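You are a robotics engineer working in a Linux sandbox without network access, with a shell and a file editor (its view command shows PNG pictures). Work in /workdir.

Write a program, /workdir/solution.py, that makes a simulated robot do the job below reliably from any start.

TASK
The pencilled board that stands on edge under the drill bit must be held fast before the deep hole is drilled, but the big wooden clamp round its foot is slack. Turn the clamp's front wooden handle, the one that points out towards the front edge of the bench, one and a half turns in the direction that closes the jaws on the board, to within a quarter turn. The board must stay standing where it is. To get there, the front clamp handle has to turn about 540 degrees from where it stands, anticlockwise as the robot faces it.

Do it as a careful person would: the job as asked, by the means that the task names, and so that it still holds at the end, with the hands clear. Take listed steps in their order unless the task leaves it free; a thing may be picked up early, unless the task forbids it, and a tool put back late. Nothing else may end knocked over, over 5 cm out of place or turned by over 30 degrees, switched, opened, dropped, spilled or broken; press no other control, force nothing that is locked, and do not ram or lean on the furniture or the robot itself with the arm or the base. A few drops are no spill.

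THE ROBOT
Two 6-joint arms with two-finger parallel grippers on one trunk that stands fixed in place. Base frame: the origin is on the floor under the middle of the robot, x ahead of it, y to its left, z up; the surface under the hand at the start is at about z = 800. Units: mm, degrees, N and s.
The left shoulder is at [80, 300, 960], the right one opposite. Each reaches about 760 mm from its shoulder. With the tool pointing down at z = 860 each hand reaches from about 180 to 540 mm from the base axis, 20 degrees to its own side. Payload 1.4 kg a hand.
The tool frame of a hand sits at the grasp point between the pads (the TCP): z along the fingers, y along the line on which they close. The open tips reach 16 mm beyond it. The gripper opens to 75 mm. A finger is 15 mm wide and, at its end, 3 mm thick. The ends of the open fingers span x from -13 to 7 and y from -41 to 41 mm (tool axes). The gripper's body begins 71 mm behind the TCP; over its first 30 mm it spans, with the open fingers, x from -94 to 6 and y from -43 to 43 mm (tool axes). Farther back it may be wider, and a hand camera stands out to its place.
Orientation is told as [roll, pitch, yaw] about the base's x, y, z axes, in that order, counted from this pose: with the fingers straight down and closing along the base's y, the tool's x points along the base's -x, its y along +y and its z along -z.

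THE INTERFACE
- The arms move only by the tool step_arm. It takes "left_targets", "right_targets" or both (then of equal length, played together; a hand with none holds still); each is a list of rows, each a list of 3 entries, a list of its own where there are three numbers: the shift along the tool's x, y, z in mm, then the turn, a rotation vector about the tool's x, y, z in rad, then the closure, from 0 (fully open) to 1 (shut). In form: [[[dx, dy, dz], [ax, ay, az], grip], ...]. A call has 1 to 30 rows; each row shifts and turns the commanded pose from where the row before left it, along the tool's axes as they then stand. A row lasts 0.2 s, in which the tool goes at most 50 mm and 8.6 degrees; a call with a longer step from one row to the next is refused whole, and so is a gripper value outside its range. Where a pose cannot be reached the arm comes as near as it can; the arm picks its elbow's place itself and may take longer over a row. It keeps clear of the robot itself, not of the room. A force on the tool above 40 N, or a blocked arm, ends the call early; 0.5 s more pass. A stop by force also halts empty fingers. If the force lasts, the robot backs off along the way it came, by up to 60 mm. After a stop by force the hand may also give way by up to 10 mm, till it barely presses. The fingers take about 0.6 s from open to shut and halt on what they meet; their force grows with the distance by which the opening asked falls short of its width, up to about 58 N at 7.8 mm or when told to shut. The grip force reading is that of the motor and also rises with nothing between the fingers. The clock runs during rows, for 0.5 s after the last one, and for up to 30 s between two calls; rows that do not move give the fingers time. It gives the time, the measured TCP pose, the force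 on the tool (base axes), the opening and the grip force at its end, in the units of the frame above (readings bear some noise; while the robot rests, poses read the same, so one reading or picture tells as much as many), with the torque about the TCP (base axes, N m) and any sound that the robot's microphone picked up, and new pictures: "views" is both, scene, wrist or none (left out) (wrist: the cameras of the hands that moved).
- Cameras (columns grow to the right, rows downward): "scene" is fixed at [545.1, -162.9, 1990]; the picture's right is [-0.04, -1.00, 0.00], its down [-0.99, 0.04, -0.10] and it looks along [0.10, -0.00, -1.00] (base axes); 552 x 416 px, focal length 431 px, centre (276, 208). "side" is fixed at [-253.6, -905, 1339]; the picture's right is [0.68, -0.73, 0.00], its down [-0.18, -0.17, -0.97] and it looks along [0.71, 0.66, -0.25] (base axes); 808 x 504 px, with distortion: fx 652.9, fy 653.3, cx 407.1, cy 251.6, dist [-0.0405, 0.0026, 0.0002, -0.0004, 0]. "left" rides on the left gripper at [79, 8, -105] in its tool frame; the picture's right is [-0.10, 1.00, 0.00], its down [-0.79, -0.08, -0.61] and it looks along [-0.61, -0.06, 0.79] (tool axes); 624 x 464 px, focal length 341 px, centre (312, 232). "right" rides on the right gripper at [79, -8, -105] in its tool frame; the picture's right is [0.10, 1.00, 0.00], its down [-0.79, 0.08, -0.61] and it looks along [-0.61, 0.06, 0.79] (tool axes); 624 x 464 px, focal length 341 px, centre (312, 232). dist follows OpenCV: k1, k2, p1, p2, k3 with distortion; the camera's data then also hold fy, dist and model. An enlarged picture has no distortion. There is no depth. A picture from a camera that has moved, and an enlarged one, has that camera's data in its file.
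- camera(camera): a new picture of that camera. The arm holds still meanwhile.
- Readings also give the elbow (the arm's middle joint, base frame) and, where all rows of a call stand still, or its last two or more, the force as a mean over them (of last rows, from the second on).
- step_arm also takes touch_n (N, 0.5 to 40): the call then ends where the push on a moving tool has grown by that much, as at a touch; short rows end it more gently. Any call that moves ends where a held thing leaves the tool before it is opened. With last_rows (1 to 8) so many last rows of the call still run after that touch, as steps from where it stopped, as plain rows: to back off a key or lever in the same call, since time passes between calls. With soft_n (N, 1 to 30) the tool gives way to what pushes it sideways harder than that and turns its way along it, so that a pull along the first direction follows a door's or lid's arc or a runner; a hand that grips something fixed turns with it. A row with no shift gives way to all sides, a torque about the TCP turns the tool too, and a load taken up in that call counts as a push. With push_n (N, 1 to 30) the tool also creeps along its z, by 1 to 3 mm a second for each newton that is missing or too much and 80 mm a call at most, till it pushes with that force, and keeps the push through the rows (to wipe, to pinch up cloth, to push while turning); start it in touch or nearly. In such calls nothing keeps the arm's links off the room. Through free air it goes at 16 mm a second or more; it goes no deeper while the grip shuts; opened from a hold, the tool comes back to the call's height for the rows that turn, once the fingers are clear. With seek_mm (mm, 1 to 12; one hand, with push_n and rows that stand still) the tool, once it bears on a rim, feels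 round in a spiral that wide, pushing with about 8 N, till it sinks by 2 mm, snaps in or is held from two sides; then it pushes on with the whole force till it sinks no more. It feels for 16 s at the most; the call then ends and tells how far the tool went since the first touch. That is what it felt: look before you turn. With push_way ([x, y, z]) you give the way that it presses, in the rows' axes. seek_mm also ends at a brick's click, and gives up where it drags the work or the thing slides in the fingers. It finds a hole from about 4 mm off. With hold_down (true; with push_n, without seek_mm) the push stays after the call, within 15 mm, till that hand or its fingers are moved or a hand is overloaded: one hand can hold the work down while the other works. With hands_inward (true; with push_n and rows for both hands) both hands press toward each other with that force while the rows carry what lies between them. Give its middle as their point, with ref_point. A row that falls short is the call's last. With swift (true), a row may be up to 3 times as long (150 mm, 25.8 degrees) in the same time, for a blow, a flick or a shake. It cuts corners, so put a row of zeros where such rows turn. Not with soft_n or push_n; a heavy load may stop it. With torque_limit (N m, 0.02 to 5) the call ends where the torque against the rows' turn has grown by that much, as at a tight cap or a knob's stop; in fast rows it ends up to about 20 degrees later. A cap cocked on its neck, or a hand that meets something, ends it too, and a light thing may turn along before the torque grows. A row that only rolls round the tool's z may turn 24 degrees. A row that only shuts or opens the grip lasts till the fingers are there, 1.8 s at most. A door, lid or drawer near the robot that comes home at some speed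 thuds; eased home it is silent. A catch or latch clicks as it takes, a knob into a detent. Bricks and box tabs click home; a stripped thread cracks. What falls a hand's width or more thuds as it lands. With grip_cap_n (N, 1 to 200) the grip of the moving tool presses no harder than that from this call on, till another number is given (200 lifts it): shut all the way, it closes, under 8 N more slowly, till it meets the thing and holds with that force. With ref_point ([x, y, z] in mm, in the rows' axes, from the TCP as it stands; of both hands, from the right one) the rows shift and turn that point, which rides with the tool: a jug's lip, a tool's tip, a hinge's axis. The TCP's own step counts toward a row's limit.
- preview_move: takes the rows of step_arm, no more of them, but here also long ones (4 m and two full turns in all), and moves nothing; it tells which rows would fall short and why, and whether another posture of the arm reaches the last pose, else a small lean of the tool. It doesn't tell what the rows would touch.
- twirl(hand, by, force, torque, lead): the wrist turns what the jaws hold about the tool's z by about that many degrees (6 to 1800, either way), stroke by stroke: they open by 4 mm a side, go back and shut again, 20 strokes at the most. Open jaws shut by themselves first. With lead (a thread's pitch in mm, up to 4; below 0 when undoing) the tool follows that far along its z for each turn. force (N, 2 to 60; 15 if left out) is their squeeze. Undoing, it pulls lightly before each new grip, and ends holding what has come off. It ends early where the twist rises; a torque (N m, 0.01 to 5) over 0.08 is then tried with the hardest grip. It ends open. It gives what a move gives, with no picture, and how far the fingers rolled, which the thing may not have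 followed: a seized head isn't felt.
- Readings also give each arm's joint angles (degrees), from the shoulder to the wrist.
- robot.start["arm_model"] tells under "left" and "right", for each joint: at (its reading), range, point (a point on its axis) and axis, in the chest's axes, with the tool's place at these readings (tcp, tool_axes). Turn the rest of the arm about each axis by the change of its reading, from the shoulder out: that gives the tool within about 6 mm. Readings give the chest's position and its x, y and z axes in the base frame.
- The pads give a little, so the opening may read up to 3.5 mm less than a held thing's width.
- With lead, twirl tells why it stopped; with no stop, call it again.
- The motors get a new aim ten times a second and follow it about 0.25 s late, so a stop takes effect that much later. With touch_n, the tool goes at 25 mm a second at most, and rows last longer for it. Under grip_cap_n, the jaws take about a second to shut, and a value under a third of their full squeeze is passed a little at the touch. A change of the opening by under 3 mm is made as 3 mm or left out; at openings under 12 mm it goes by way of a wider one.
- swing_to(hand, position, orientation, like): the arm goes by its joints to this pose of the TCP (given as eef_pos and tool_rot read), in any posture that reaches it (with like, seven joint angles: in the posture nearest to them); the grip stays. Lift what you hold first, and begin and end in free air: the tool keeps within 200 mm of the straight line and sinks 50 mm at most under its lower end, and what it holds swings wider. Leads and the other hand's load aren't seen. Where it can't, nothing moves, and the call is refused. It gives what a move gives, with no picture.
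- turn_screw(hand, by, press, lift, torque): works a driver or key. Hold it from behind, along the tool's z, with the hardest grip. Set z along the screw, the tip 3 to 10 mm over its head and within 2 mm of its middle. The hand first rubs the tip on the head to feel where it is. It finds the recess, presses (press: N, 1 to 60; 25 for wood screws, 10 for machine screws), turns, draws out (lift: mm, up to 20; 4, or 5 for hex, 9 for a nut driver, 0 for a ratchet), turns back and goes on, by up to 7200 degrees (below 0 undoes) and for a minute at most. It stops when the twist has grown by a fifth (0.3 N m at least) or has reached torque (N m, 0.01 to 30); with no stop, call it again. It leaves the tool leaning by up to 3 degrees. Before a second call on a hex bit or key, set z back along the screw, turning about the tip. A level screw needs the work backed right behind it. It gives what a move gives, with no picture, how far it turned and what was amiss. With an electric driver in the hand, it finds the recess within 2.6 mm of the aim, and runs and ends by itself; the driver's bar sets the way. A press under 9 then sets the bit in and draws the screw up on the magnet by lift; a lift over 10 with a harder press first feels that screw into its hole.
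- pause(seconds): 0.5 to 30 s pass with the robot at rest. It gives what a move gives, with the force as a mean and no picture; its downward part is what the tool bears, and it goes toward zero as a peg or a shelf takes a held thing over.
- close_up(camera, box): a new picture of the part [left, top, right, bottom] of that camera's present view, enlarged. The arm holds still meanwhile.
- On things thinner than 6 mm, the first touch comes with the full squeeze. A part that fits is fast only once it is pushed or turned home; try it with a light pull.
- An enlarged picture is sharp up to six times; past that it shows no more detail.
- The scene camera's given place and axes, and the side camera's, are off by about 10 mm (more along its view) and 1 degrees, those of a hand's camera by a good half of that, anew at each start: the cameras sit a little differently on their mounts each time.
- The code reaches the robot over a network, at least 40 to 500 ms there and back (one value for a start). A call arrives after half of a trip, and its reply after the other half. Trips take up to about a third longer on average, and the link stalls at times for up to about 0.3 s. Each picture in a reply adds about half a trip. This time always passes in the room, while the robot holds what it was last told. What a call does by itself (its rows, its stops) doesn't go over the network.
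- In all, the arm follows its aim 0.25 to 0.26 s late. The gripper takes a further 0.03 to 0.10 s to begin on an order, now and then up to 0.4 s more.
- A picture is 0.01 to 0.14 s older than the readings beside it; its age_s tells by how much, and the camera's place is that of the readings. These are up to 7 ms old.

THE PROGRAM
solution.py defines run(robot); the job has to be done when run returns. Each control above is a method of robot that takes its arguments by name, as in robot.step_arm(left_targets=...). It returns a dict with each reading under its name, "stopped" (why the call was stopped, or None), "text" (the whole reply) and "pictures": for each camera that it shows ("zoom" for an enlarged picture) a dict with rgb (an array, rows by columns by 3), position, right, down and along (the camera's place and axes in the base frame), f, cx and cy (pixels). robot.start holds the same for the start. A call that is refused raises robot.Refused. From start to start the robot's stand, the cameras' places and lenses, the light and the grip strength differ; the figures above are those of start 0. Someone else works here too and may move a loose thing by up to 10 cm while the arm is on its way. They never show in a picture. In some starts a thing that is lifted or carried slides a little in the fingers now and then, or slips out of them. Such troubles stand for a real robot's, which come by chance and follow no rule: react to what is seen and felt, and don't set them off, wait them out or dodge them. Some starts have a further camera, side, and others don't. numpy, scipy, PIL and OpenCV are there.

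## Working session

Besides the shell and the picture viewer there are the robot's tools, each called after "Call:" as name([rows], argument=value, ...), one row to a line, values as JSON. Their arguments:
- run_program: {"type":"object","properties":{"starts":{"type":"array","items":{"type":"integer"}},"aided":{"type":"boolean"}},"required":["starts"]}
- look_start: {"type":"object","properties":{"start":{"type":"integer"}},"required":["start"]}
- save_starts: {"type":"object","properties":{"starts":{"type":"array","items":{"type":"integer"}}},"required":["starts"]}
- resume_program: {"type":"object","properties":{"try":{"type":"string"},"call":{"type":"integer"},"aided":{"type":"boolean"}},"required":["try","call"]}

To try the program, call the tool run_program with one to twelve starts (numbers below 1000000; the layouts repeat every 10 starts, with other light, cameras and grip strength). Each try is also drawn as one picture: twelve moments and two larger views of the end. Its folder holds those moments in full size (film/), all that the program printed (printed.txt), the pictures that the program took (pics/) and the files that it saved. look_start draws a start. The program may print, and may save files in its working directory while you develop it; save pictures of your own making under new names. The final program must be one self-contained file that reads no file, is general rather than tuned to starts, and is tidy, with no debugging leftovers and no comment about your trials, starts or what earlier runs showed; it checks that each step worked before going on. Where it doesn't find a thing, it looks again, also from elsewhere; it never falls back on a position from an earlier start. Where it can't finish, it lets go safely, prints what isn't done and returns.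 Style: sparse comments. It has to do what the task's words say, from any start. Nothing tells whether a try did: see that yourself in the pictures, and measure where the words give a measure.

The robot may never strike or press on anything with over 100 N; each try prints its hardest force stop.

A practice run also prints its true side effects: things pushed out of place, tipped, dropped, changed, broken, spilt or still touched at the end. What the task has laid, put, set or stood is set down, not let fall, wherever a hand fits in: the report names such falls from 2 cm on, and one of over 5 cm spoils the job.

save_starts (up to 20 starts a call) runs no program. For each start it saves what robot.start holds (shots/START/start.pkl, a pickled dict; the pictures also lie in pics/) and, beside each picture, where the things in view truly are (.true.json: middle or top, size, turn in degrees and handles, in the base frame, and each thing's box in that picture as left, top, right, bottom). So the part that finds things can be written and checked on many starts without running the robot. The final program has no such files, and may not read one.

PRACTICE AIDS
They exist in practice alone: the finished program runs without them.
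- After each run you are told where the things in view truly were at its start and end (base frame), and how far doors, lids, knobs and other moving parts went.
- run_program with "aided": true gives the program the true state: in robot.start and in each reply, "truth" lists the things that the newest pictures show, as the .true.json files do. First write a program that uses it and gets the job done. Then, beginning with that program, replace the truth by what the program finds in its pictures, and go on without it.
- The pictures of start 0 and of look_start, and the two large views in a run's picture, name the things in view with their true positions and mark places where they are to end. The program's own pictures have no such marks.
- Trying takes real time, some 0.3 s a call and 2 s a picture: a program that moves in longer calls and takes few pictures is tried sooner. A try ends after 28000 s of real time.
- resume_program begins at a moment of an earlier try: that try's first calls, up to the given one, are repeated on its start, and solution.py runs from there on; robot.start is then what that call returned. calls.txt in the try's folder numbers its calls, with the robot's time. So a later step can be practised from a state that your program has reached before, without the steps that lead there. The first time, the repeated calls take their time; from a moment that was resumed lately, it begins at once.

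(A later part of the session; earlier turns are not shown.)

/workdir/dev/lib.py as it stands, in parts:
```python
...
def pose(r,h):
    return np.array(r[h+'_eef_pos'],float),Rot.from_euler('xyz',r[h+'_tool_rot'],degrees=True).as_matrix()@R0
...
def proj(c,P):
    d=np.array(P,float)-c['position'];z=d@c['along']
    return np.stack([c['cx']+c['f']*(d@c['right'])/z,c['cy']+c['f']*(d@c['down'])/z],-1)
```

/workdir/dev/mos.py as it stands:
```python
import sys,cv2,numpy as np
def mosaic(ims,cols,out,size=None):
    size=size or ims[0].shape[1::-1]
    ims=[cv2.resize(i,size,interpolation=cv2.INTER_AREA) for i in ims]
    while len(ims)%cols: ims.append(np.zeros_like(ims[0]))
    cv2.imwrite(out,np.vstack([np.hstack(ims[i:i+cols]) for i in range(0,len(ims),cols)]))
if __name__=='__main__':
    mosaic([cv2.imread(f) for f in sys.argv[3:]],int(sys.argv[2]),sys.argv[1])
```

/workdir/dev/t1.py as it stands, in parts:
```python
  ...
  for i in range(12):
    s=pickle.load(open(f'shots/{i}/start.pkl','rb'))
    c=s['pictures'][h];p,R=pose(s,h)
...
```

View /workdir/pics/a.png

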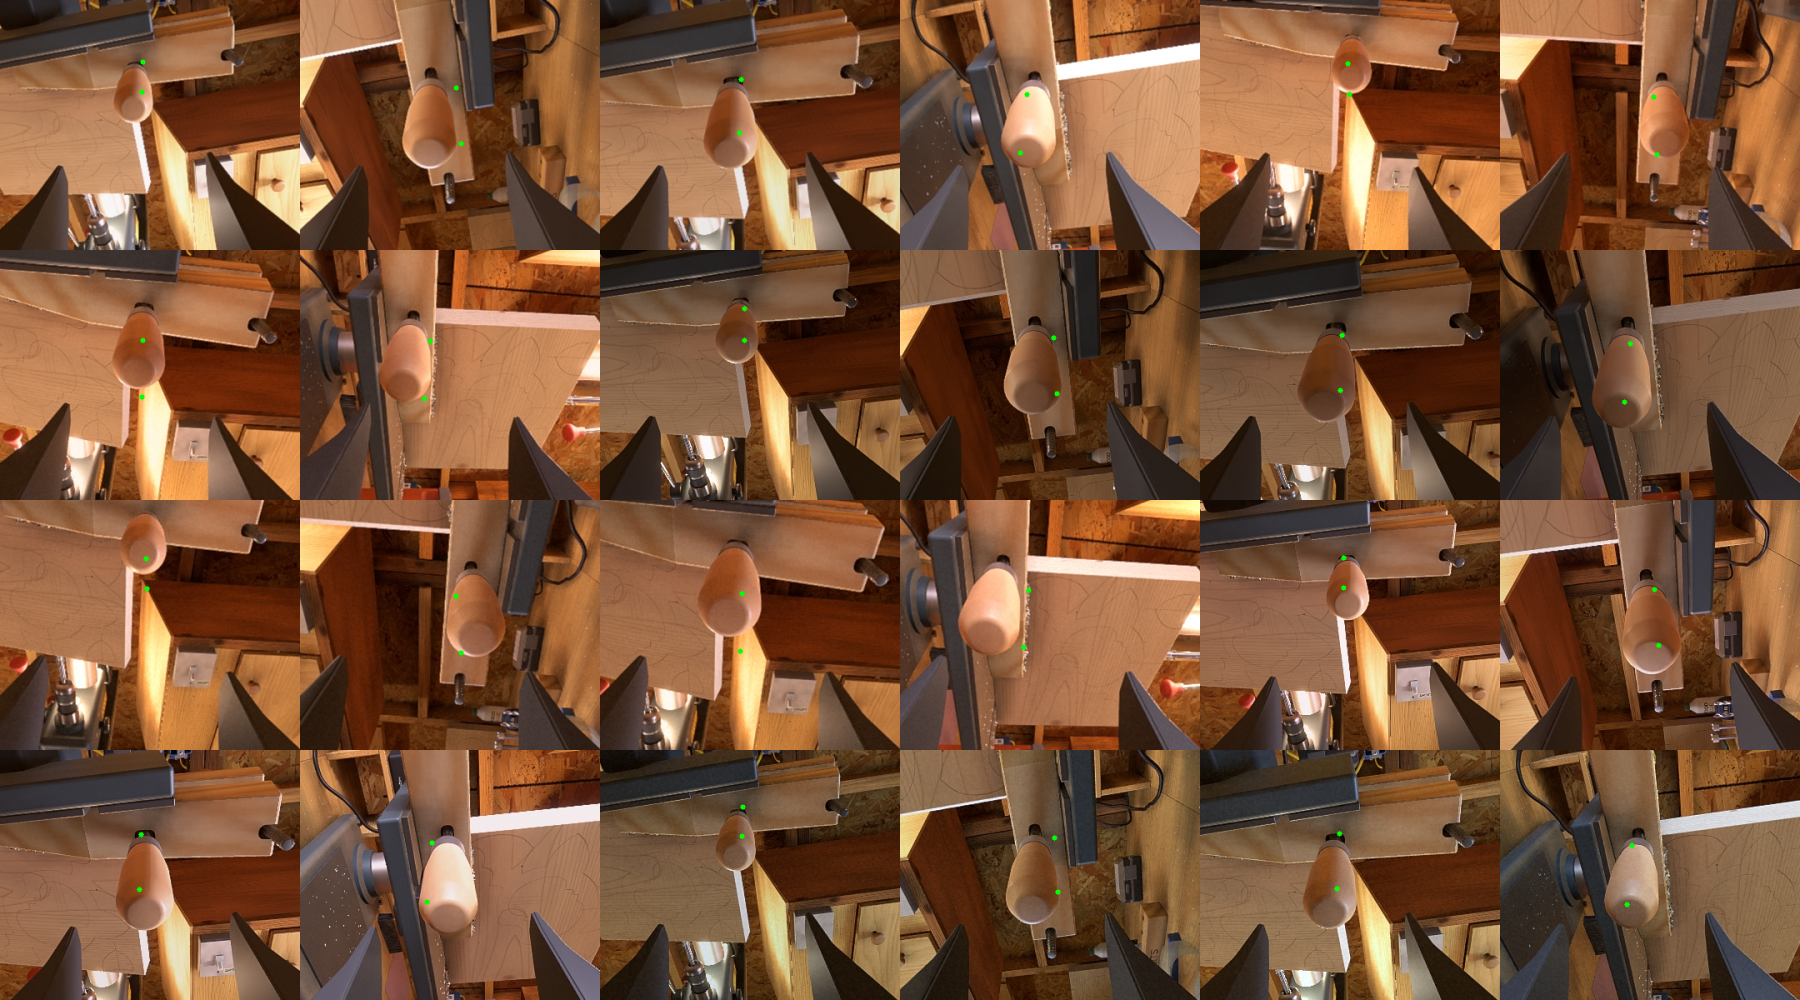

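View /workdir/pics/b.png

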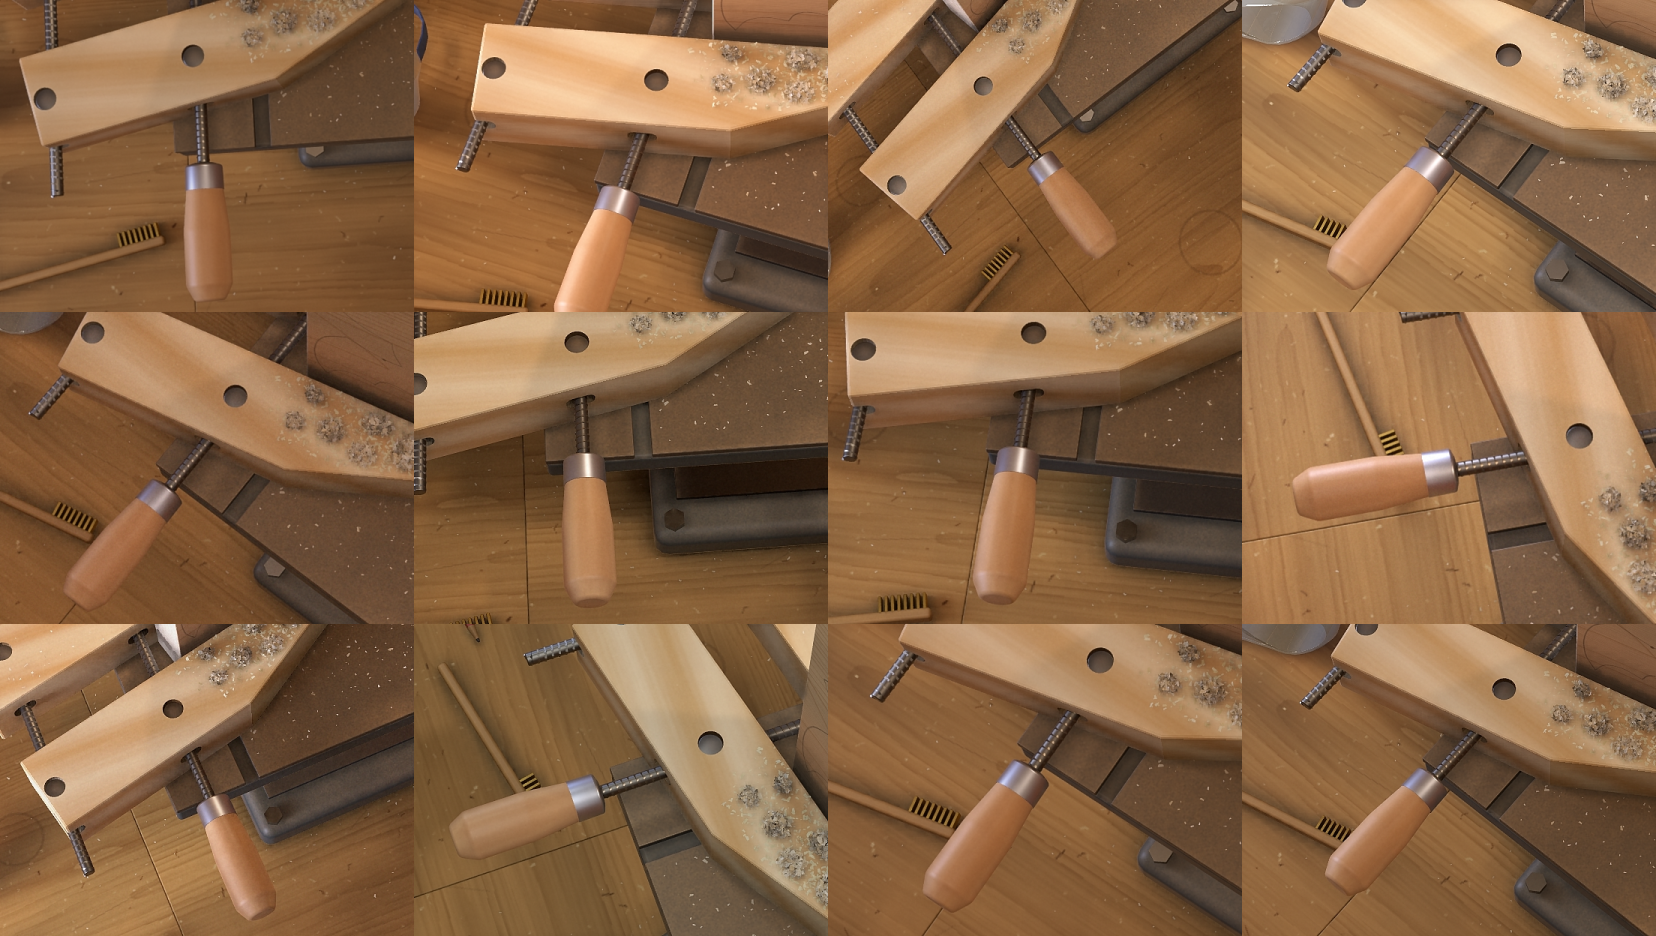

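```bash
cd /workdir; cat > dev/t3.py <<'E'
import sys;sys.path.insert(0,'dev')
from lib import *
ims=[]
for i in (0,7,9,4):
    L=pickle.load(open(f'runs/004_start{i}/log.pkl','rb'))
    c=L[1][1]['pictures']['zoom']
    H=np.array([t for t in L[0][1]['truth'] if t['name']=='front clamp handle'][0]['pivot'])
    s=6
    X,Y=np.meshgrid(np.arange(-130*s,130*s)/s,np.arange(-40*s,40*s)/s)
    uv=proj(c,np.stack([X,-Y,0*X],-1)+H).astype(np.float32)
    im=cv2.remap(c['rgb'][...,::-1],uv[...,0]-.5,uv[...,1]-.5,cv2.INTER_CUBIC)
    for x in range(-130,130,10):
        for y in range(-40,40,10): cv2.circle(im,((x+130)*s,(y+40)*s),1 if x or y else 4,(0,255,0),-1)
    ims.append(im[40:-40])
cv2.imwrite('pics/a.png',np.vstack(ims[:3]))
E
python3 dev/t3.py
```

```text
(no output)
```

View /workdir/pics/a.png

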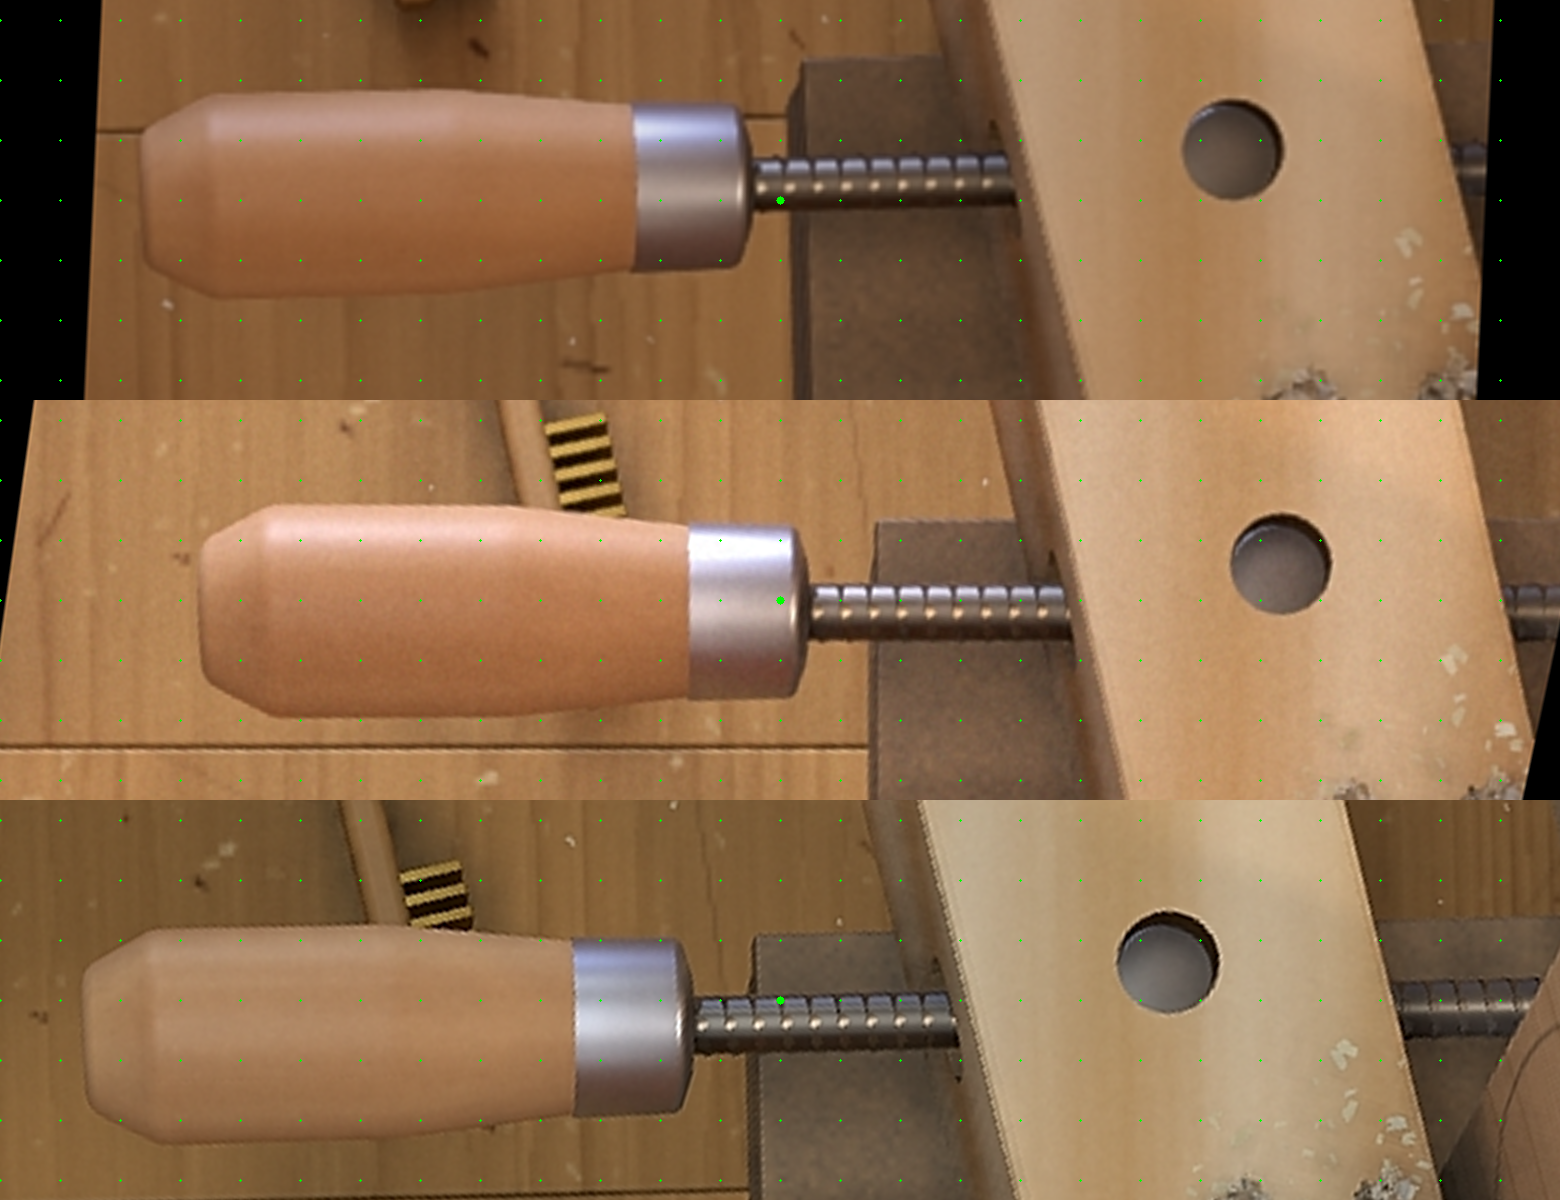

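```bash
cd /workdir; cat > dev/p1_vision.py <<'E'
"""Close the handscrew clamp on the board by one and a half turns of its front handle."""
from dataclasses import dataclass, replace

import cv2
import numpy as np
from scipy.optimize import least_squares
from scipy.spatial.transform import Rotation

X, Y, Z = np.eye(3)

# The handle: (distance from its free end, radius) in mm, the steel ferrule and the screw behind it.
PROFILE = np.array([(0, 0), (0, 10.0), (2, 11.8), (12, 17), (52, 17), (82, 14),
                    (100, 14), (102, 9), (102, 0)])
FERRULE = (82.0, 100.0)
SCREW_RADIUS, SCREW_SEEN_TO = 4.5, 135.0


def unit(v):
    return v / np.linalg.norm(v, axis=-1, keepdims=True)


def turn(vector_deg):
    return Rotation.from_rotvec(vector_deg, degrees=True).as_matrix()


def angle_between(a, b):
    return np.degrees(np.arccos(np.clip(a @ b, -1, 1)))


def across(axis, towards):
    """Two unit vectors square to the axis, the first leaning to `towards`."""
    first = unit(towards - axis * (towards @ axis))
    return first, np.cross(axis, first)


def sample(image, uv):
    uv = np.asarray(uv, np.float32) - 0.5
    return cv2.remap(image, uv[..., 0], uv[..., 1], cv2.INTER_LINEAR, borderMode=cv2.BORDER_REPLICATE)


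@dataclass
class View:
    """A picture and its camera; the rows of `axes` are right, down and along."""
    rgb: np.ndarray
    position: np.ndarray
    axes: np.ndarray
    f: float
    centre: np.ndarray

    @classmethod
    def of(cls, picture):
        axes = np.array([picture[k] for k in ("right", "down", "along")], float)
        return cls(np.asarray(picture["rgb"]), np.array(picture["position"], float), axes,
                   float(picture["f"]), np.array([picture["cx"], picture["cy"]], float))

    @property
    def size(self):
        return np.array(self.rgb.shape[1::-1])

    def project(self, points):
        local = (points - self.position) @ self.axes.T
        return self.centre + self.f * local[..., :2] / local[..., 2:]

    def ray(self, uv):
        return unit(np.append((uv - self.centre) / self.f, 1.0) @ self.axes)

    def shows(self, uv, margin=2):
        return np.all((uv > margin) & (uv < self.size - margin), axis=-1)

    def tones(self, blur=0.8):
        """Brightness and two colour ratios, on a scale that does not depend on the exposure."""
        r, g, b = cv2.split(np.log(cv2.GaussianBlur(self.rgb.astype(np.float32), (0, 0), blur) + 12))
        return cv2.merge([(r + g) / 2, 3 * (r - g), 1.5 * (g - b)])


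@dataclass
class Handle:
    tip: np.ndarray
    axis: np.ndarray
    support: float = 0.0

    def at(self, distance):
        return self.tip + distance * self.axis

    def moved(self, position, rotation):
        return replace(self, tip=position + rotation @ self.tip, axis=rotation @ self.axis)


def outline(view, handle, spacing):
    """Points on the edges that the handle shows in this view, and their normals in the picture."""
    offset = view.position - handle.tip
    near, side = across(handle.axis, offset)
    along, out = offset @ handle.axis, offset @ near
    step = spacing * np.linalg.norm(view.position - handle.at(50)) / view.f

    def surface(s, r, phi):
        s, r, phi = (v[:, None] for v in np.broadcast_arrays(s, r, phi))
        return handle.tip + s * handle.axis + r * (np.cos(phi) * near + np.sin(phi) * side)

    # each cone of the profile is seen up to this angle from its side that faces the camera
    ds, dr = np.diff(PROFILE, axis=0).T
    grazing = (PROFILE[:-1, 1] * ds + dr * (along - PROFILE[:-1, 0])) / (out * ds + 1e-9)
    seen = np.arccos(np.clip(grazing, -1, 1))
    strokes = [(a, b, phi, phi) for a, b, phi in zip(PROFILE, PROFILE[1:], seen) if 0 < phi < np.pi]
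    for knot, before, after in zip(PROFILE[1:], seen, seen[1:]):
        strokes.append((knot, knot, 0, 0.9 * after) if knot[0] == FERRULE[0] else (knot, knot, before, after))
    screw_from = FERRULE[1] + 4 + max(0.0, 14 * (FERRULE[1] - along) / out)
    if screw_from < SCREW_SEEN_TO:
        strokes.append(((screw_from, SCREW_RADIUS), (SCREW_SEEN_TO, SCREW_RADIUS), np.pi / 2, np.pi / 2))

    points, normals = [], []
    for a, b, phi0, phi1 in strokes:
        for sign in (-1, 1):
            def at(t):
                return surface(a[0] + t * (b[0] - a[0]), a[1] + t * (b[1] - a[1]), sign * (phi0 + t * (phi1 - phi0)))
            length = np.linalg.norm(np.diff(view.project(at(np.linspace(0, 1, 7))), axis=0), axis=1).sum()
            count = int(length / spacing + 0.5)
            t = (np.arange(count) + 0.5) / max(count, 1)
            tangent = view.project(at(t + 0.01)) - view.project(at(t - 0.01))
            points.append(at(t))
            normals.append(unit(tangent) @ [[0, 1], [-1, 0]])
    return np.concatenate(points), np.concatenate(normals)


def edge_maps(view, bins):
    """For each direction of the normal, how clearly each pixel lies on such an edge."""
    tones = view.tones()
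    gx, gy = (cv2.Sobel(tones, -1, *order, scale=1 / 8) for order in ((1, 0), (0, 1)))
    steepness = [np.linalg.norm(gx * np.cos(a) + gy * np.sin(a), axis=2).astype(np.float32)
                 for a in np.arange(bins) * np.pi / bins]
    maps = []
    for k in range(bins):
        square, flat = steepness[k], steepness[(k + bins // 2) % bins]
        clear = np.maximum(square - 1.3 * flat, 0) / (square + 0.035)
        maps.append(cv2.GaussianBlur(clear, (0, 0), 1.0))
    return maps


def candidates(view, guesses, reach, count, bins=12):
    """Slide the outline of each guess up to `reach` pixels over the picture; give the best places."""
    pad = reach + 1
    maps = [cv2.copyMakeBorder(m, pad, pad, pad, pad, cv2.BORDER_CONSTANT) for m in edge_maps(view, bins)]
    found = []
    for guess in guesses:
        points, normals = outline(view, guess, 2.5)
        uv = view.project(points)
        directions = np.round(np.arctan2(normals[:, 1], normals[:, 0]) * bins / np.pi).astype(int) % bins
        score = np.zeros((2 * reach + 1, 2 * reach + 1), np.float32)
        shown = view.shows(uv, 0)
        for (u, v), k in zip(uv[shown].astype(int) + 1, directions[shown]):
            score += maps[k][v:v + 2 * reach + 1, u:u + 2 * reach + 1]
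        middle = guess.at(50)
        for _ in range(2):
            _, best, _, place = cv2.minMaxLoc(score)
            cv2.circle(score, place, 6, 0, -1)
            ray = view.ray(view.project(middle) + place - reach)
            depth = (middle - view.position) @ view.axes[2] / (ray @ view.axes[2])
            found.append(Handle(view.position + depth * ray - 50 * guess.axis, guess.axis, best / len(uv)))
    return sorted(found, key=lambda h: -h.support)[:count]


def edge_offsets(tones, uv, normals, reach):
    """Distance along each normal to the clearest nearby edge, and that edge's steepness."""
    steps = np.arange(-reach - 1.5, reach + 1.6, 0.5)
    line = uv[:, None] + steps[None, :, None] * normals[:, None]
    beside = normals[:, None] @ np.array([[0, 1], [-1, 0]])
    strip = sum(sample(tones, line + k * beside) for k in (-1, 0, 1)) / 3
    steep = np.linalg.norm(strip[:, 2:] - strip[:, :-2], axis=2)
    steps = steps[1:-1]
    left, mid, right = steep[:, :-2], steep[:, 1:-1], steep[:, 2:]
    merit = ((mid >= left) & (mid > right)) * mid / (mid + 0.05) * np.exp(-0.5 * (steps[1:-1] / reach) ** 2)
    rows, best = np.arange(len(uv)), merit.argmax(axis=1)
    a, b, c = left[rows, best], mid[rows, best], right[rows, best]
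    fine = np.clip(0.25 * (c - a) / np.maximum(2 * b - a - c, 1e-6), -0.25, 0.25)
    return steps[1:-1][best] + fine, np.where(merit[rows, best] > 0, b, 0.0)


def fit(view, tones, handle, expected_axis, axis_spread):
    """Draw the handle's outline onto the edges of the picture."""
    for reach in (5, 4, 3, 2, 2):
        points, normals = outline(view, handle, 2.5)
        shown = view.shows(view.project(points))
        if shown.mean() < 0.6:
            return replace(handle, support=0.0)
        points, normals = points[shown], normals[shown]
        offsets, steepness = edge_offsets(tones, view.project(points), normals, reach)
        targets = view.project(points) + offsets[:, None] * normals
        weights = np.sqrt(steepness / (steepness + 0.05))
        pivot, tilts = handle.at(50), np.array(across(handle.axis, view.position - handle.tip))

        def misses(x):
            moved = pivot + x[:3] + (points - pivot) @ turn(x[3:] @ tilts).T
            return np.sum((view.project(moved) - targets) * normals, axis=1)

        def cost(x):
            scale = 0.3 * reach
            miss = misses(x) / scale
            lean = np.degrees(turn(x[3:] @ tilts) @ handle.axis - expected_axis) / axis_spread
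            return np.append(weights * scale * np.sign(miss) * np.sqrt(np.log1p(miss ** 2)), 2 * lean)

        x = least_squares(cost, np.zeros(5), method="lm", max_nfev=60).x
        axis = turn(x[3:] @ tilts) @ handle.axis
        support = np.sum(weights ** 2 * np.exp(-0.5 * (misses(x) / 0.8) ** 2)) / len(shown)
        handle = Handle(pivot + x[:3] - 50 * axis, axis, support)
    return handle


def has_ferrule(view, tones, handle):
    """Whether the handle is bare grey steel at its inner end and warmer wood before that."""
    near, side = across(handle.axis, view.position - handle.tip)
    phi = np.linspace(-0.9, 0.9, 7)[:, None, None]
    ring = 14 * (np.cos(phi) * near + np.sin(phi) * side)

    def warmth(start, end):
        line = handle.at(np.linspace(start, end, 5)[:, None])
        return np.median(sample(tones, view.project(line + ring))[..., 1:].sum(axis=-1))

    return warmth(50, FERRULE[0] - 8) - warmth(FERRULE[0] + 5, FERRULE[1] - 4)


def find_handle(view, guesses, reach, expected_axis, axis_spread, tries=6):
    """Fits of the handle near the guesses, best first."""
    tones = view.tones()
    fits = [fit(view, tones, h, expected_axis, axis_spread) for h in candidates(view, guesses, reach, tries)]
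    for h in fits: h.ferrule = has_ferrule(view, tones, h)
    return sorted(fits, key=lambda h: -h.support)


def fingertips(rgb):
    """The two topmost corners of the dark fingers in a hand camera's picture."""
    red = cv2.GaussianBlur(rgb[..., 0].astype(np.float32), (0, 0), 1.0)
    height, width = red.shape
    ground = np.median(red[height // 4:height // 2, width // 4:-width // 4])
    dark = cv2.morphologyEx((red < 0.62 * ground).astype(np.uint8), cv2.MORPH_OPEN, np.ones((3, 3)))
    dark[-10:] = 1
    labels = cv2.connectedComponents(dark)[1]
    hand = labels == labels[-1, 0]
    tips = []
    for left, right in ((width // 4, width // 2), (width // 2, 3 * width // 4)):
        v, u = np.nonzero(hand[:, left:right])
        top = v <= v.min() + 3
        tips.append((left + u[top].mean() + 0.5, v.min()))
    return np.array(tips)
E
cat > dev/t4.py <<'E'
import sys;sys.path.insert(0,'dev')
from p1_vision import *
import lib,pickle
from mos import mosaic
out={}
for h in('right','left'):
    P=[]
    for i in range(20):
        s=pickle.load(open(f'shots/{i}/start.pkl','rb'))
        v=View.of(s['pictures'][h]);p,R=lib.pose(s,h)
        v=replace(v,position=np.array([79.2,7.7 if h=='left' else -7.7,-104.9]),axes=v.axes@R)
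        t=fingertips(v.rgb)
        rays=[v.ray(u) for u in t]
        # put the tips 78 apart along y
        A=np.c_[-rays[0],rays[1]];d=np.linalg.lstsq(A,[0,78,0],rcond=None)[0]
        a,b=v.position+d[0]*rays[0],v.position+d[1]*rays[1]
        P.append(np.r_[(a+b)/2,b-a])
    P=np.array(P);print(h,P.mean(0),P.std(0),np.median(P,0));print(P[:,:3].T.round(0))
E
python3 dev/t4.py
```

```text
right [ 6.12 -0.74 14.75  0.02 78.    0.01] [4.78 3.53 5.74 0.49 0.01 0.3 ] [ 5.27 -1.39 15.14 -0.07 78.   -0.04]
[[ 1.  0. -2.  4. 13.  9.  6. 17.  4.  7.  5.  5.  2.  0.  9.  9.  6.  9. 14.  4.]
 [ 5. -1. -2. -0. -4. -7. -3. -4.  3. -2.  3. -3.  6. -3. -1. -1.  6. -2.  1. -5.]
 [17. 16. 15. 21. 14. 14. 16. -5. 15. 12. 14. 15. 22. 16.  9. 15. 15. 23.  9. 21.]]
left [ 5.36 -0.54 13.88  0.16 78.    0.1 ] [5.77 4.25 6.55 0.38 0.   0.24] [ 6.14  0.53 12.79  0.13 78.    0.08]
[[ 3.  4.  6.  1.  6.  9.  2. 11.  5. 12. -0. 10.  8. 10. -6. -7.  8.  6. 18.  0.]
 [-3. -5.  3.  2.  4. -6. -6.  5.  5.  1. -5. -6.  3.  0.  1. -4.  8.  1. -3. -6.]
 [12. 21.  6. 14. 20. 14. 20.  6.  9.  5. 20.  8.  8.  8. 22. 20.  9. 22.  7. 26.]]
```

```bash
cd /workdir; cat > dev/t5.py <<'E'
import sys,time;sys.path.insert(0,'dev')
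from p1_vision import *
import lib,pickle
from mos import mosaic
def mount(s,h):
    v=View.of(s['pictures'][h]);p,R=lib.pose(s,h)
    v=replace(v,position=np.zeros(3),axes=v.axes@R)
    rays=[v.ray(u) for u in fingertips(v.rgb)]
    d=np.linalg.lstsq(np.c_[-rays[0],rays[1]],[0,78,0],rcond=None)[0]
    return np.array([6,0,15.])-(d[0]*rays[0]+d[1]*rays[1])/2,v.axes
def draw(v,h,size=150,k=2):
    c=v.project(h.at(50)).astype(int)
    im=cv2.resize(v.rgb[...,::-1],None,fx=k,fy=k,interpolation=cv2.INTER_CUBIC)
    for u in v.project(outline(v,h,4)[0]): cv2.circle(im,tuple((u*k).astype(int)),1,(0,255,0),-1)
    return cv2.getRectSubPix(im,(size*k,size*k),tuple(map(float,c*k)))
if __name__=='__main__':
  ims=[];fits=[]
  for i in range(12):
    L=pickle.load(open(f'runs/004_start{i}/log.pkl','rb'))
    H=np.array([t for t in L[0][1]['truth'] if t['name']=='front clamp handle'][0]['pivot'])+[-102,0,0]
    h=L[2][1]['hand'];mp,ma=mount(L[0][1],h)
    line=[]
    for n,r in L[2:]:
        p,R=lib.pose(r,h)
        v=replace(View.of(r['pictures'][h]),position=mp,axes=ma)
        g=Handle(R.T@(H-p),R.T@X)
        gs=[]
        for k in (0.88,0.94,1,1.06,1.13):
            for t in ((0,0,0),(5,0,0),(-5,0,0),(0,5,0),(0,-5,0)):
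                a=turn(t)@g.axis;gs.append(Handle(mp+(g.at(50)-mp)*k-50*a,a))
        t0=time.time();F=find_handle(v,gs,80,g.axis,5);t0=time.time()-t0
        f=F[0];w=f.moved(p,R);fits.append((v,f))
        other=[q.support for q in F if np.linalg.norm(v.project(q.at(50))-v.project(f.at(50)))>8]
        line.append('%s %s s%.2f/%.2f f%.1f'%((w.at(35)-H-35*X).round().astype(int),np.degrees(w.axis[1:]).round().astype(int),f.support,max(other+[0]),f.ferrule))
        if i%2: ims.append(draw(v,f))
    print(i,h,'%.1fs'%t0,' | '.join(line))
  mosaic(ims,6,'pics/a.png',(260,260));pickle.dump(fits,open('dev/fits.pkl','wb'))
E
python3 dev/t5.py
```

```text
0 left 0.4s [-5 -2 10] [-1  1] s0.68/0.00 f1.3 | [-3  2 13] [-1  0] s0.65/0.00 f0.9 | [-4  3 12] [-1  1] s0.68/0.00 f1.1 | [ 0 -2 12] [0 1] s0.62/0.00 f1.4 | [-6  0  7] [-1  1] s0.70/0.00 f0.4 | [-2 -1  8] [0 1] s0.64/0.00 f0.3
1 left 0.4s [-2 -4 13] [-1  1] s0.69/0.00 f1.2 | [-2  1 16] [-1  1] s0.69/0.00 f0.9 | [-3  3 15] [-1  1] s0.71/0.00 f1.0 | [ 0 -2 13] [-1  1] s0.66/0.00 f1.2 | [-3  0  8] [-1  1] s0.72/0.00 f-0.1 | [0 0 9] [-1  1] s0.71/0.00 f-0.1
2 left 0.4s [-3  6  1] [1 2] s0.62/0.00 f0.7 | [ 5 11  0] [ 2 -1] s0.62/0.00 f0.6 | [3 7 2] [ 2 -1] s0.61/0.00 f0.7 | [1 1 3] [2 0] s0.60/0.00 f1.4 | [-6  2 -1] [0 0] s0.65/0.00 f0.5 | [-7  6 -1] [ 0 -1] s0.57/0.45 f0.5
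3 right 0.4s [ 12   4 -11] [1 0] s0.65/0.00 f0.6 | [  9   4 -10] [ 3 -2] s0.59/0.00 f0.5 | [15  2 -9] [ 2 -2] s0.64/0.00 f0.6 | [ 17   0 -10] [ 1 -1] s0.68/0.00 f1.4 | [ 15   0 -14] [ 1 -2] s0.66/0.00 f0.4 | [ 11   6 -15] [ 0 -2] s0.60/0.00 f0.4
4 right 0.4s [-10  -1  24] [-2  4] s0.63/0.00 f0.6 | [-16  -4  20] [-1  2] s0.59/0.37 f0.6 | [-16  -3  19] [-1  2] s0.59/0.00 f0.7 | [-9 -1 23] [-2  2] s0.66/0.00 f1.5 | [-10  -2  23] [-1  2] s0.61/0.00 f0.5 | [-11  -3  26] [-1  2] s0.63/0.00 f0.5
5 left 0.4s [-5 -1  7] [ 1 -1] s0.66/0.00 f1.2 | [-4  4  9] [2 0] s0.72/0.00 f0.7 | [-4  2  9] [1 1] s0.73/0.00 f0.8 | [-4 -2  8] [1 0] s0.67/0.00 f1.4 | [-10  -1   4] [1 0] s0.70/0.00 f0.5 | [-6  3  2] [ 2 -1] s0.69/0.00 f0.5
6 right 0.4s [ 3  2 -3] [-1  1] s0.73/0.00 f0.5 | [ 3  1 -6] [-1 -1] s0.71/0.00 f0.8 | [ 4  1 -6] [-1 -1] s0.69/0.00 f0.9 | [ 6  0 -3] [-1 -1] s0.71/0.00 f1.4 | [ 7 -2 -3] [-1 -1] s0.71/0.00 f0.4 | [ 6 -1 -4] [-1 -1] s0.71/0.00 f0.3
7 right 0.4s [ 12   0 -16] [ 0 -2] s0.67/0.00 f1.0 | [ 12   2 -15] [ 1 -3] s0.66/0.00 f0.7 | [ 15  -1 -13] [ 0 -3] s0.68/0.00 f0.8 | [ 13  -3 -13] [ 1 -2] s0.64/0.43 f1.3 | [ 13  -2 -16] [ 0 -2] s0.73/0.00 f0.1 | [ 12   1 -17] [ 0 -2] s0.63/0.00 f0.3
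8 left 0.4s [-6 -1  9] [0 1] s0.74/0.00 f1.1 | [-2  2  9] [-1  0] s0.70/0.00 f0.8 | [-3  1  9] [0 1] s0.63/0.00 f1.1 | [-5 -2 10] [0 1] s0.71/0.00 f1.4 | [-6 -3  8] [-1  1] s0.72/0.00 f-0.1 | [-7 -1  8] [0 1] s0.75/0.00 f-0.1
9 left 0.3s [-6 -7 16] [-2  1] s0.62/0.00 f1.2 | [-5 -4 16] [-2  1] s0.65/0.00 f0.7 | [-7 -1 15] [-2  2] s0.67/0.00 f0.8 | [-4 -4 15] [-2  2] s0.66/0.00 f1.4 | [-5 -5 13] [-3  2] s0.60/0.00 f0.5 | [-5 -7 14] [-3  1] s0.64/0.00 f0.5
10 left 0.4s [-4 -2 11] [0 1] s0.73/0.00 f1.2 | [-2  3 11] [0 0] s0.69/0.00 f0.9 | [-3  3 12] [-1  1] s0.72/0.00 f1.1 | [-2 -2 12] [0 1] s0.69/0.00 f1.2 | [-5 -1  7] [-1  2] s0.75/0.00 f0.3 | [-5 -1  8] [-1  1] s0.74/0.51 f0.3
11 left 0.4s [-3 -3 13] [-1  0] s0.68/0.00 f1.1 | [-2  1 16] [-1  1] s0.67/0.00 f0.9 | [-3  3 15] [-2  1] s0.70/0.00 f1.1 | [ 0 -2 13] [-1  1] s0.63/0.00 f1.3 | [-5  0  8] [-1  1] s0.71/0.00 f0.3 | [-2  0  9] [-1  1] s0.66/0.00 f0.3
```

View /workdir/pics/a.png

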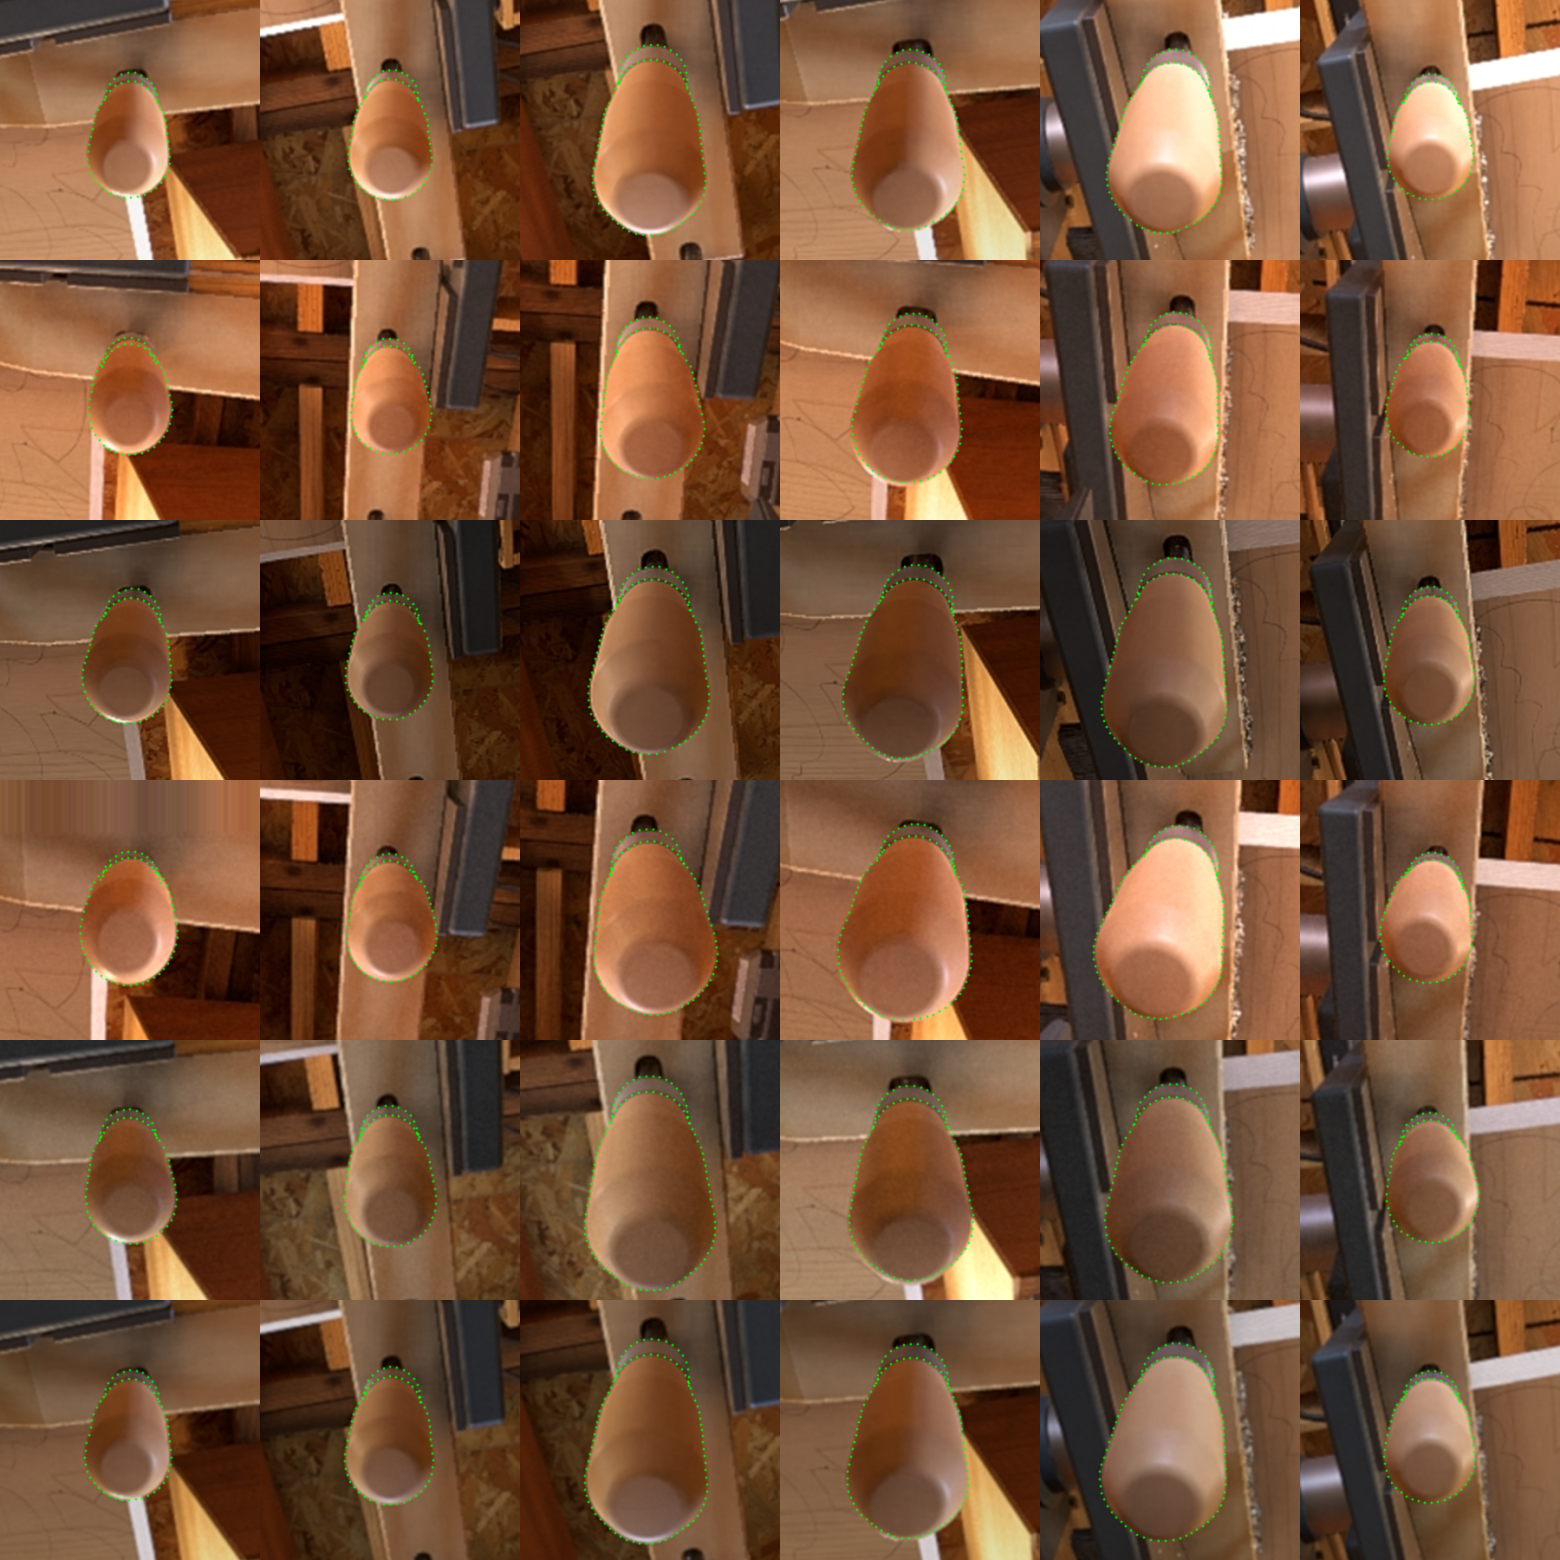

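Call:
save_starts(starts=[20,21,22,23,24,25,26,27,28,29,30,31,32,33,34,35,36,37,38,39])

```text
shots/20: start.pkl, pics/000_scene.true.json, pics/000_right.true.json, pics/000_left.true.json, pics/000_side.true.json
shots/21: start.pkl, pics/000_scene.true.json, pics/000_right.true.json, pics/000_left.true.json, pics/000_side.true.json
shots/22: start.pkl, pics/000_scene.true.json, pics/000_right.true.json, pics/000_left.true.json, pics/000_side.true.json
shots/23: start.pkl, pics/000_scene.true.json, pics/000_right.true.json, pics/000_left.true.json, pics/000_side.true.json
shots/24: start.pkl, pics/000_scene.true.json, pics/000_right.true.json, pics/000_left.true.json, pics/000_side.true.json
shots/25: start.pkl, pics/000_scene.true.json, pics/000_right.true.json, pics/000_left.true.json, pics/000_side.true.json
shots/26: start.pkl, pics/000_scene.true.json, pics/000_right.true.json, pics/000_left.true.json, pics/000_side.true.json
shots/27: start.pkl, pics/000_scene.true.json, pics/000_right.true.json, pics/000_left.true.json, pics/000_side.true.json
shots/28: start.pkl, pics/000_scene.true.json, pics/000_right.true.json, pics/000_left.true.json, pics/000_side.true.json
shots/29: start.pkl, pics/000_scene.true.json, pics/000_right.true.json, pics/000_left.true.json, pics/000_side.true.json
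shots/30: start.pkl, pics/000_scene.true.json, pics/000_right.true.json, pics/000_left.true.json, pics/000_side.true.json
shots/31: start.pkl, pics/000_scene.true.json, pics/000_right.true.json, pics/000_left.true.json, pics/000_side.true.json
shots/32: start.pkl, pics/000_scene.true.json, pics/000_right.true.json, pics/000_left.true.json, pics/000_side.true.json
shots/33: start.pkl, pics/000_scene.true.json, pics/000_right.true.json, pics/000_left.true.json, pics/000_side.true.json
shots/34: start.pkl, pics/000_scene.true.json, pics/000_right.true.json, pics/000_left.true.json, pics/000_side.true.json
shots/35: start.pkl, pics/000_scene.true.json, pics/000_right.true.json, pics/000_left.true.json, pics/000_side.true.json
shots/36: start.pkl, pics/000_scene.true.json, pics/000_right.true.json, pics/000_left.true.json, pics/000_side.true.json
shots/37: start.pkl, pics/000_scene.true.json, pics/000_right.true.json, pics/000_left.true.json, pics/000_side.true.json
shots/38: start.pkl, pics/000_scene.true.json, pics/000_right.true.json, pics/000_left.true.json, pics/000_side.true.json
shots/39: start.pkl, pics/000_scene.true.json, pics/000_right.true.json, pics/000_left.true.json, pics/000_side.true.json
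```

Call:
save_starts(starts=[40,41,42,43,44,45,46,47,48,49,50,51,52,53,54,55,56,57,58,59])

```text
shots/40: start.pkl, pics/000_scene.true.json, pics/000_right.true.json, pics/000_left.true.json, pics/000_side.true.json
shots/41: start.pkl, pics/000_scene.true.json, pics/000_right.true.json, pics/000_left.true.json, pics/000_side.true.json
shots/42: start.pkl, pics/000_scene.true.json, pics/000_right.true.json, pics/000_left.true.json, pics/000_side.true.json
shots/43: start.pkl, pics/000_scene.true.json, pics/000_right.true.json, pics/000_left.true.json, pics/000_side.true.json
shots/44: start.pkl, pics/000_scene.true.json, pics/000_right.true.json, pics/000_left.true.json, pics/000_side.true.json
shots/45: start.pkl, pics/000_scene.true.json, pics/000_right.true.json, pics/000_left.true.json, pics/000_side.true.json
shots/46: start.pkl, pics/000_scene.true.json, pics/000_right.true.json, pics/000_left.true.json, pics/000_side.true.json
shots/47: start.pkl, pics/000_scene.true.json, pics/000_right.true.json, pics/000_left.true.json, pics/000_side.true.json
shots/48: start.pkl, pics/000_scene.true.json, pics/000_right.true.json, pics/000_left.true.json, pics/000_side.true.json
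shots/49: start.pkl, pics/000_scene.true.json, pics/000_right.true.json, pics/000_left.true.json, pics/000_side.true.json
shots/50: start.pkl, pics/000_scene.true.json, pics/000_right.true.json, pics/000_left.true.json, pics/000_side.true.json
shots/51: start.pkl, pics/000_scene.true.json, pics/000_right.true.json, pics/000_left.true.json, pics/000_side.true.json
shots/52: start.pkl, pics/000_scene.true.json, pics/000_right.true.json, pics/000_left.true.json, pics/000_side.true.json
shots/53: start.pkl, pics/000_scene.true.json, pics/000_right.true.json, pics/000_left.true.json, pics/000_side.true.json
shots/54: start.pkl, pics/000_scene.true.json, pics/000_right.true.json, pics/000_left.true.json, pics/000_side.true.json
shots/55: start.pkl, pics/000_scene.true.json, pics/000_right.true.json, pics/000_left.true.json, pics/000_side.true.json
shots/56: start.pkl, pics/000_scene.true.json, pics/000_right.true.json, pics/000_left.true.json, pics/000_side.true.json
shots/57: start.pkl, pics/000_scene.true.json, pics/000_right.true.json, pics/000_left.true.json, pics/000_side.true.json
shots/58: start.pkl, pics/000_scene.true.json, pics/000_right.true.json, pics/000_left.true.json, pics/000_side.true.json
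shots/59: start.pkl, pics/000_scene.true.json, pics/000_right.true.json, pics/000_left.true.json, pics/000_side.true.json
```

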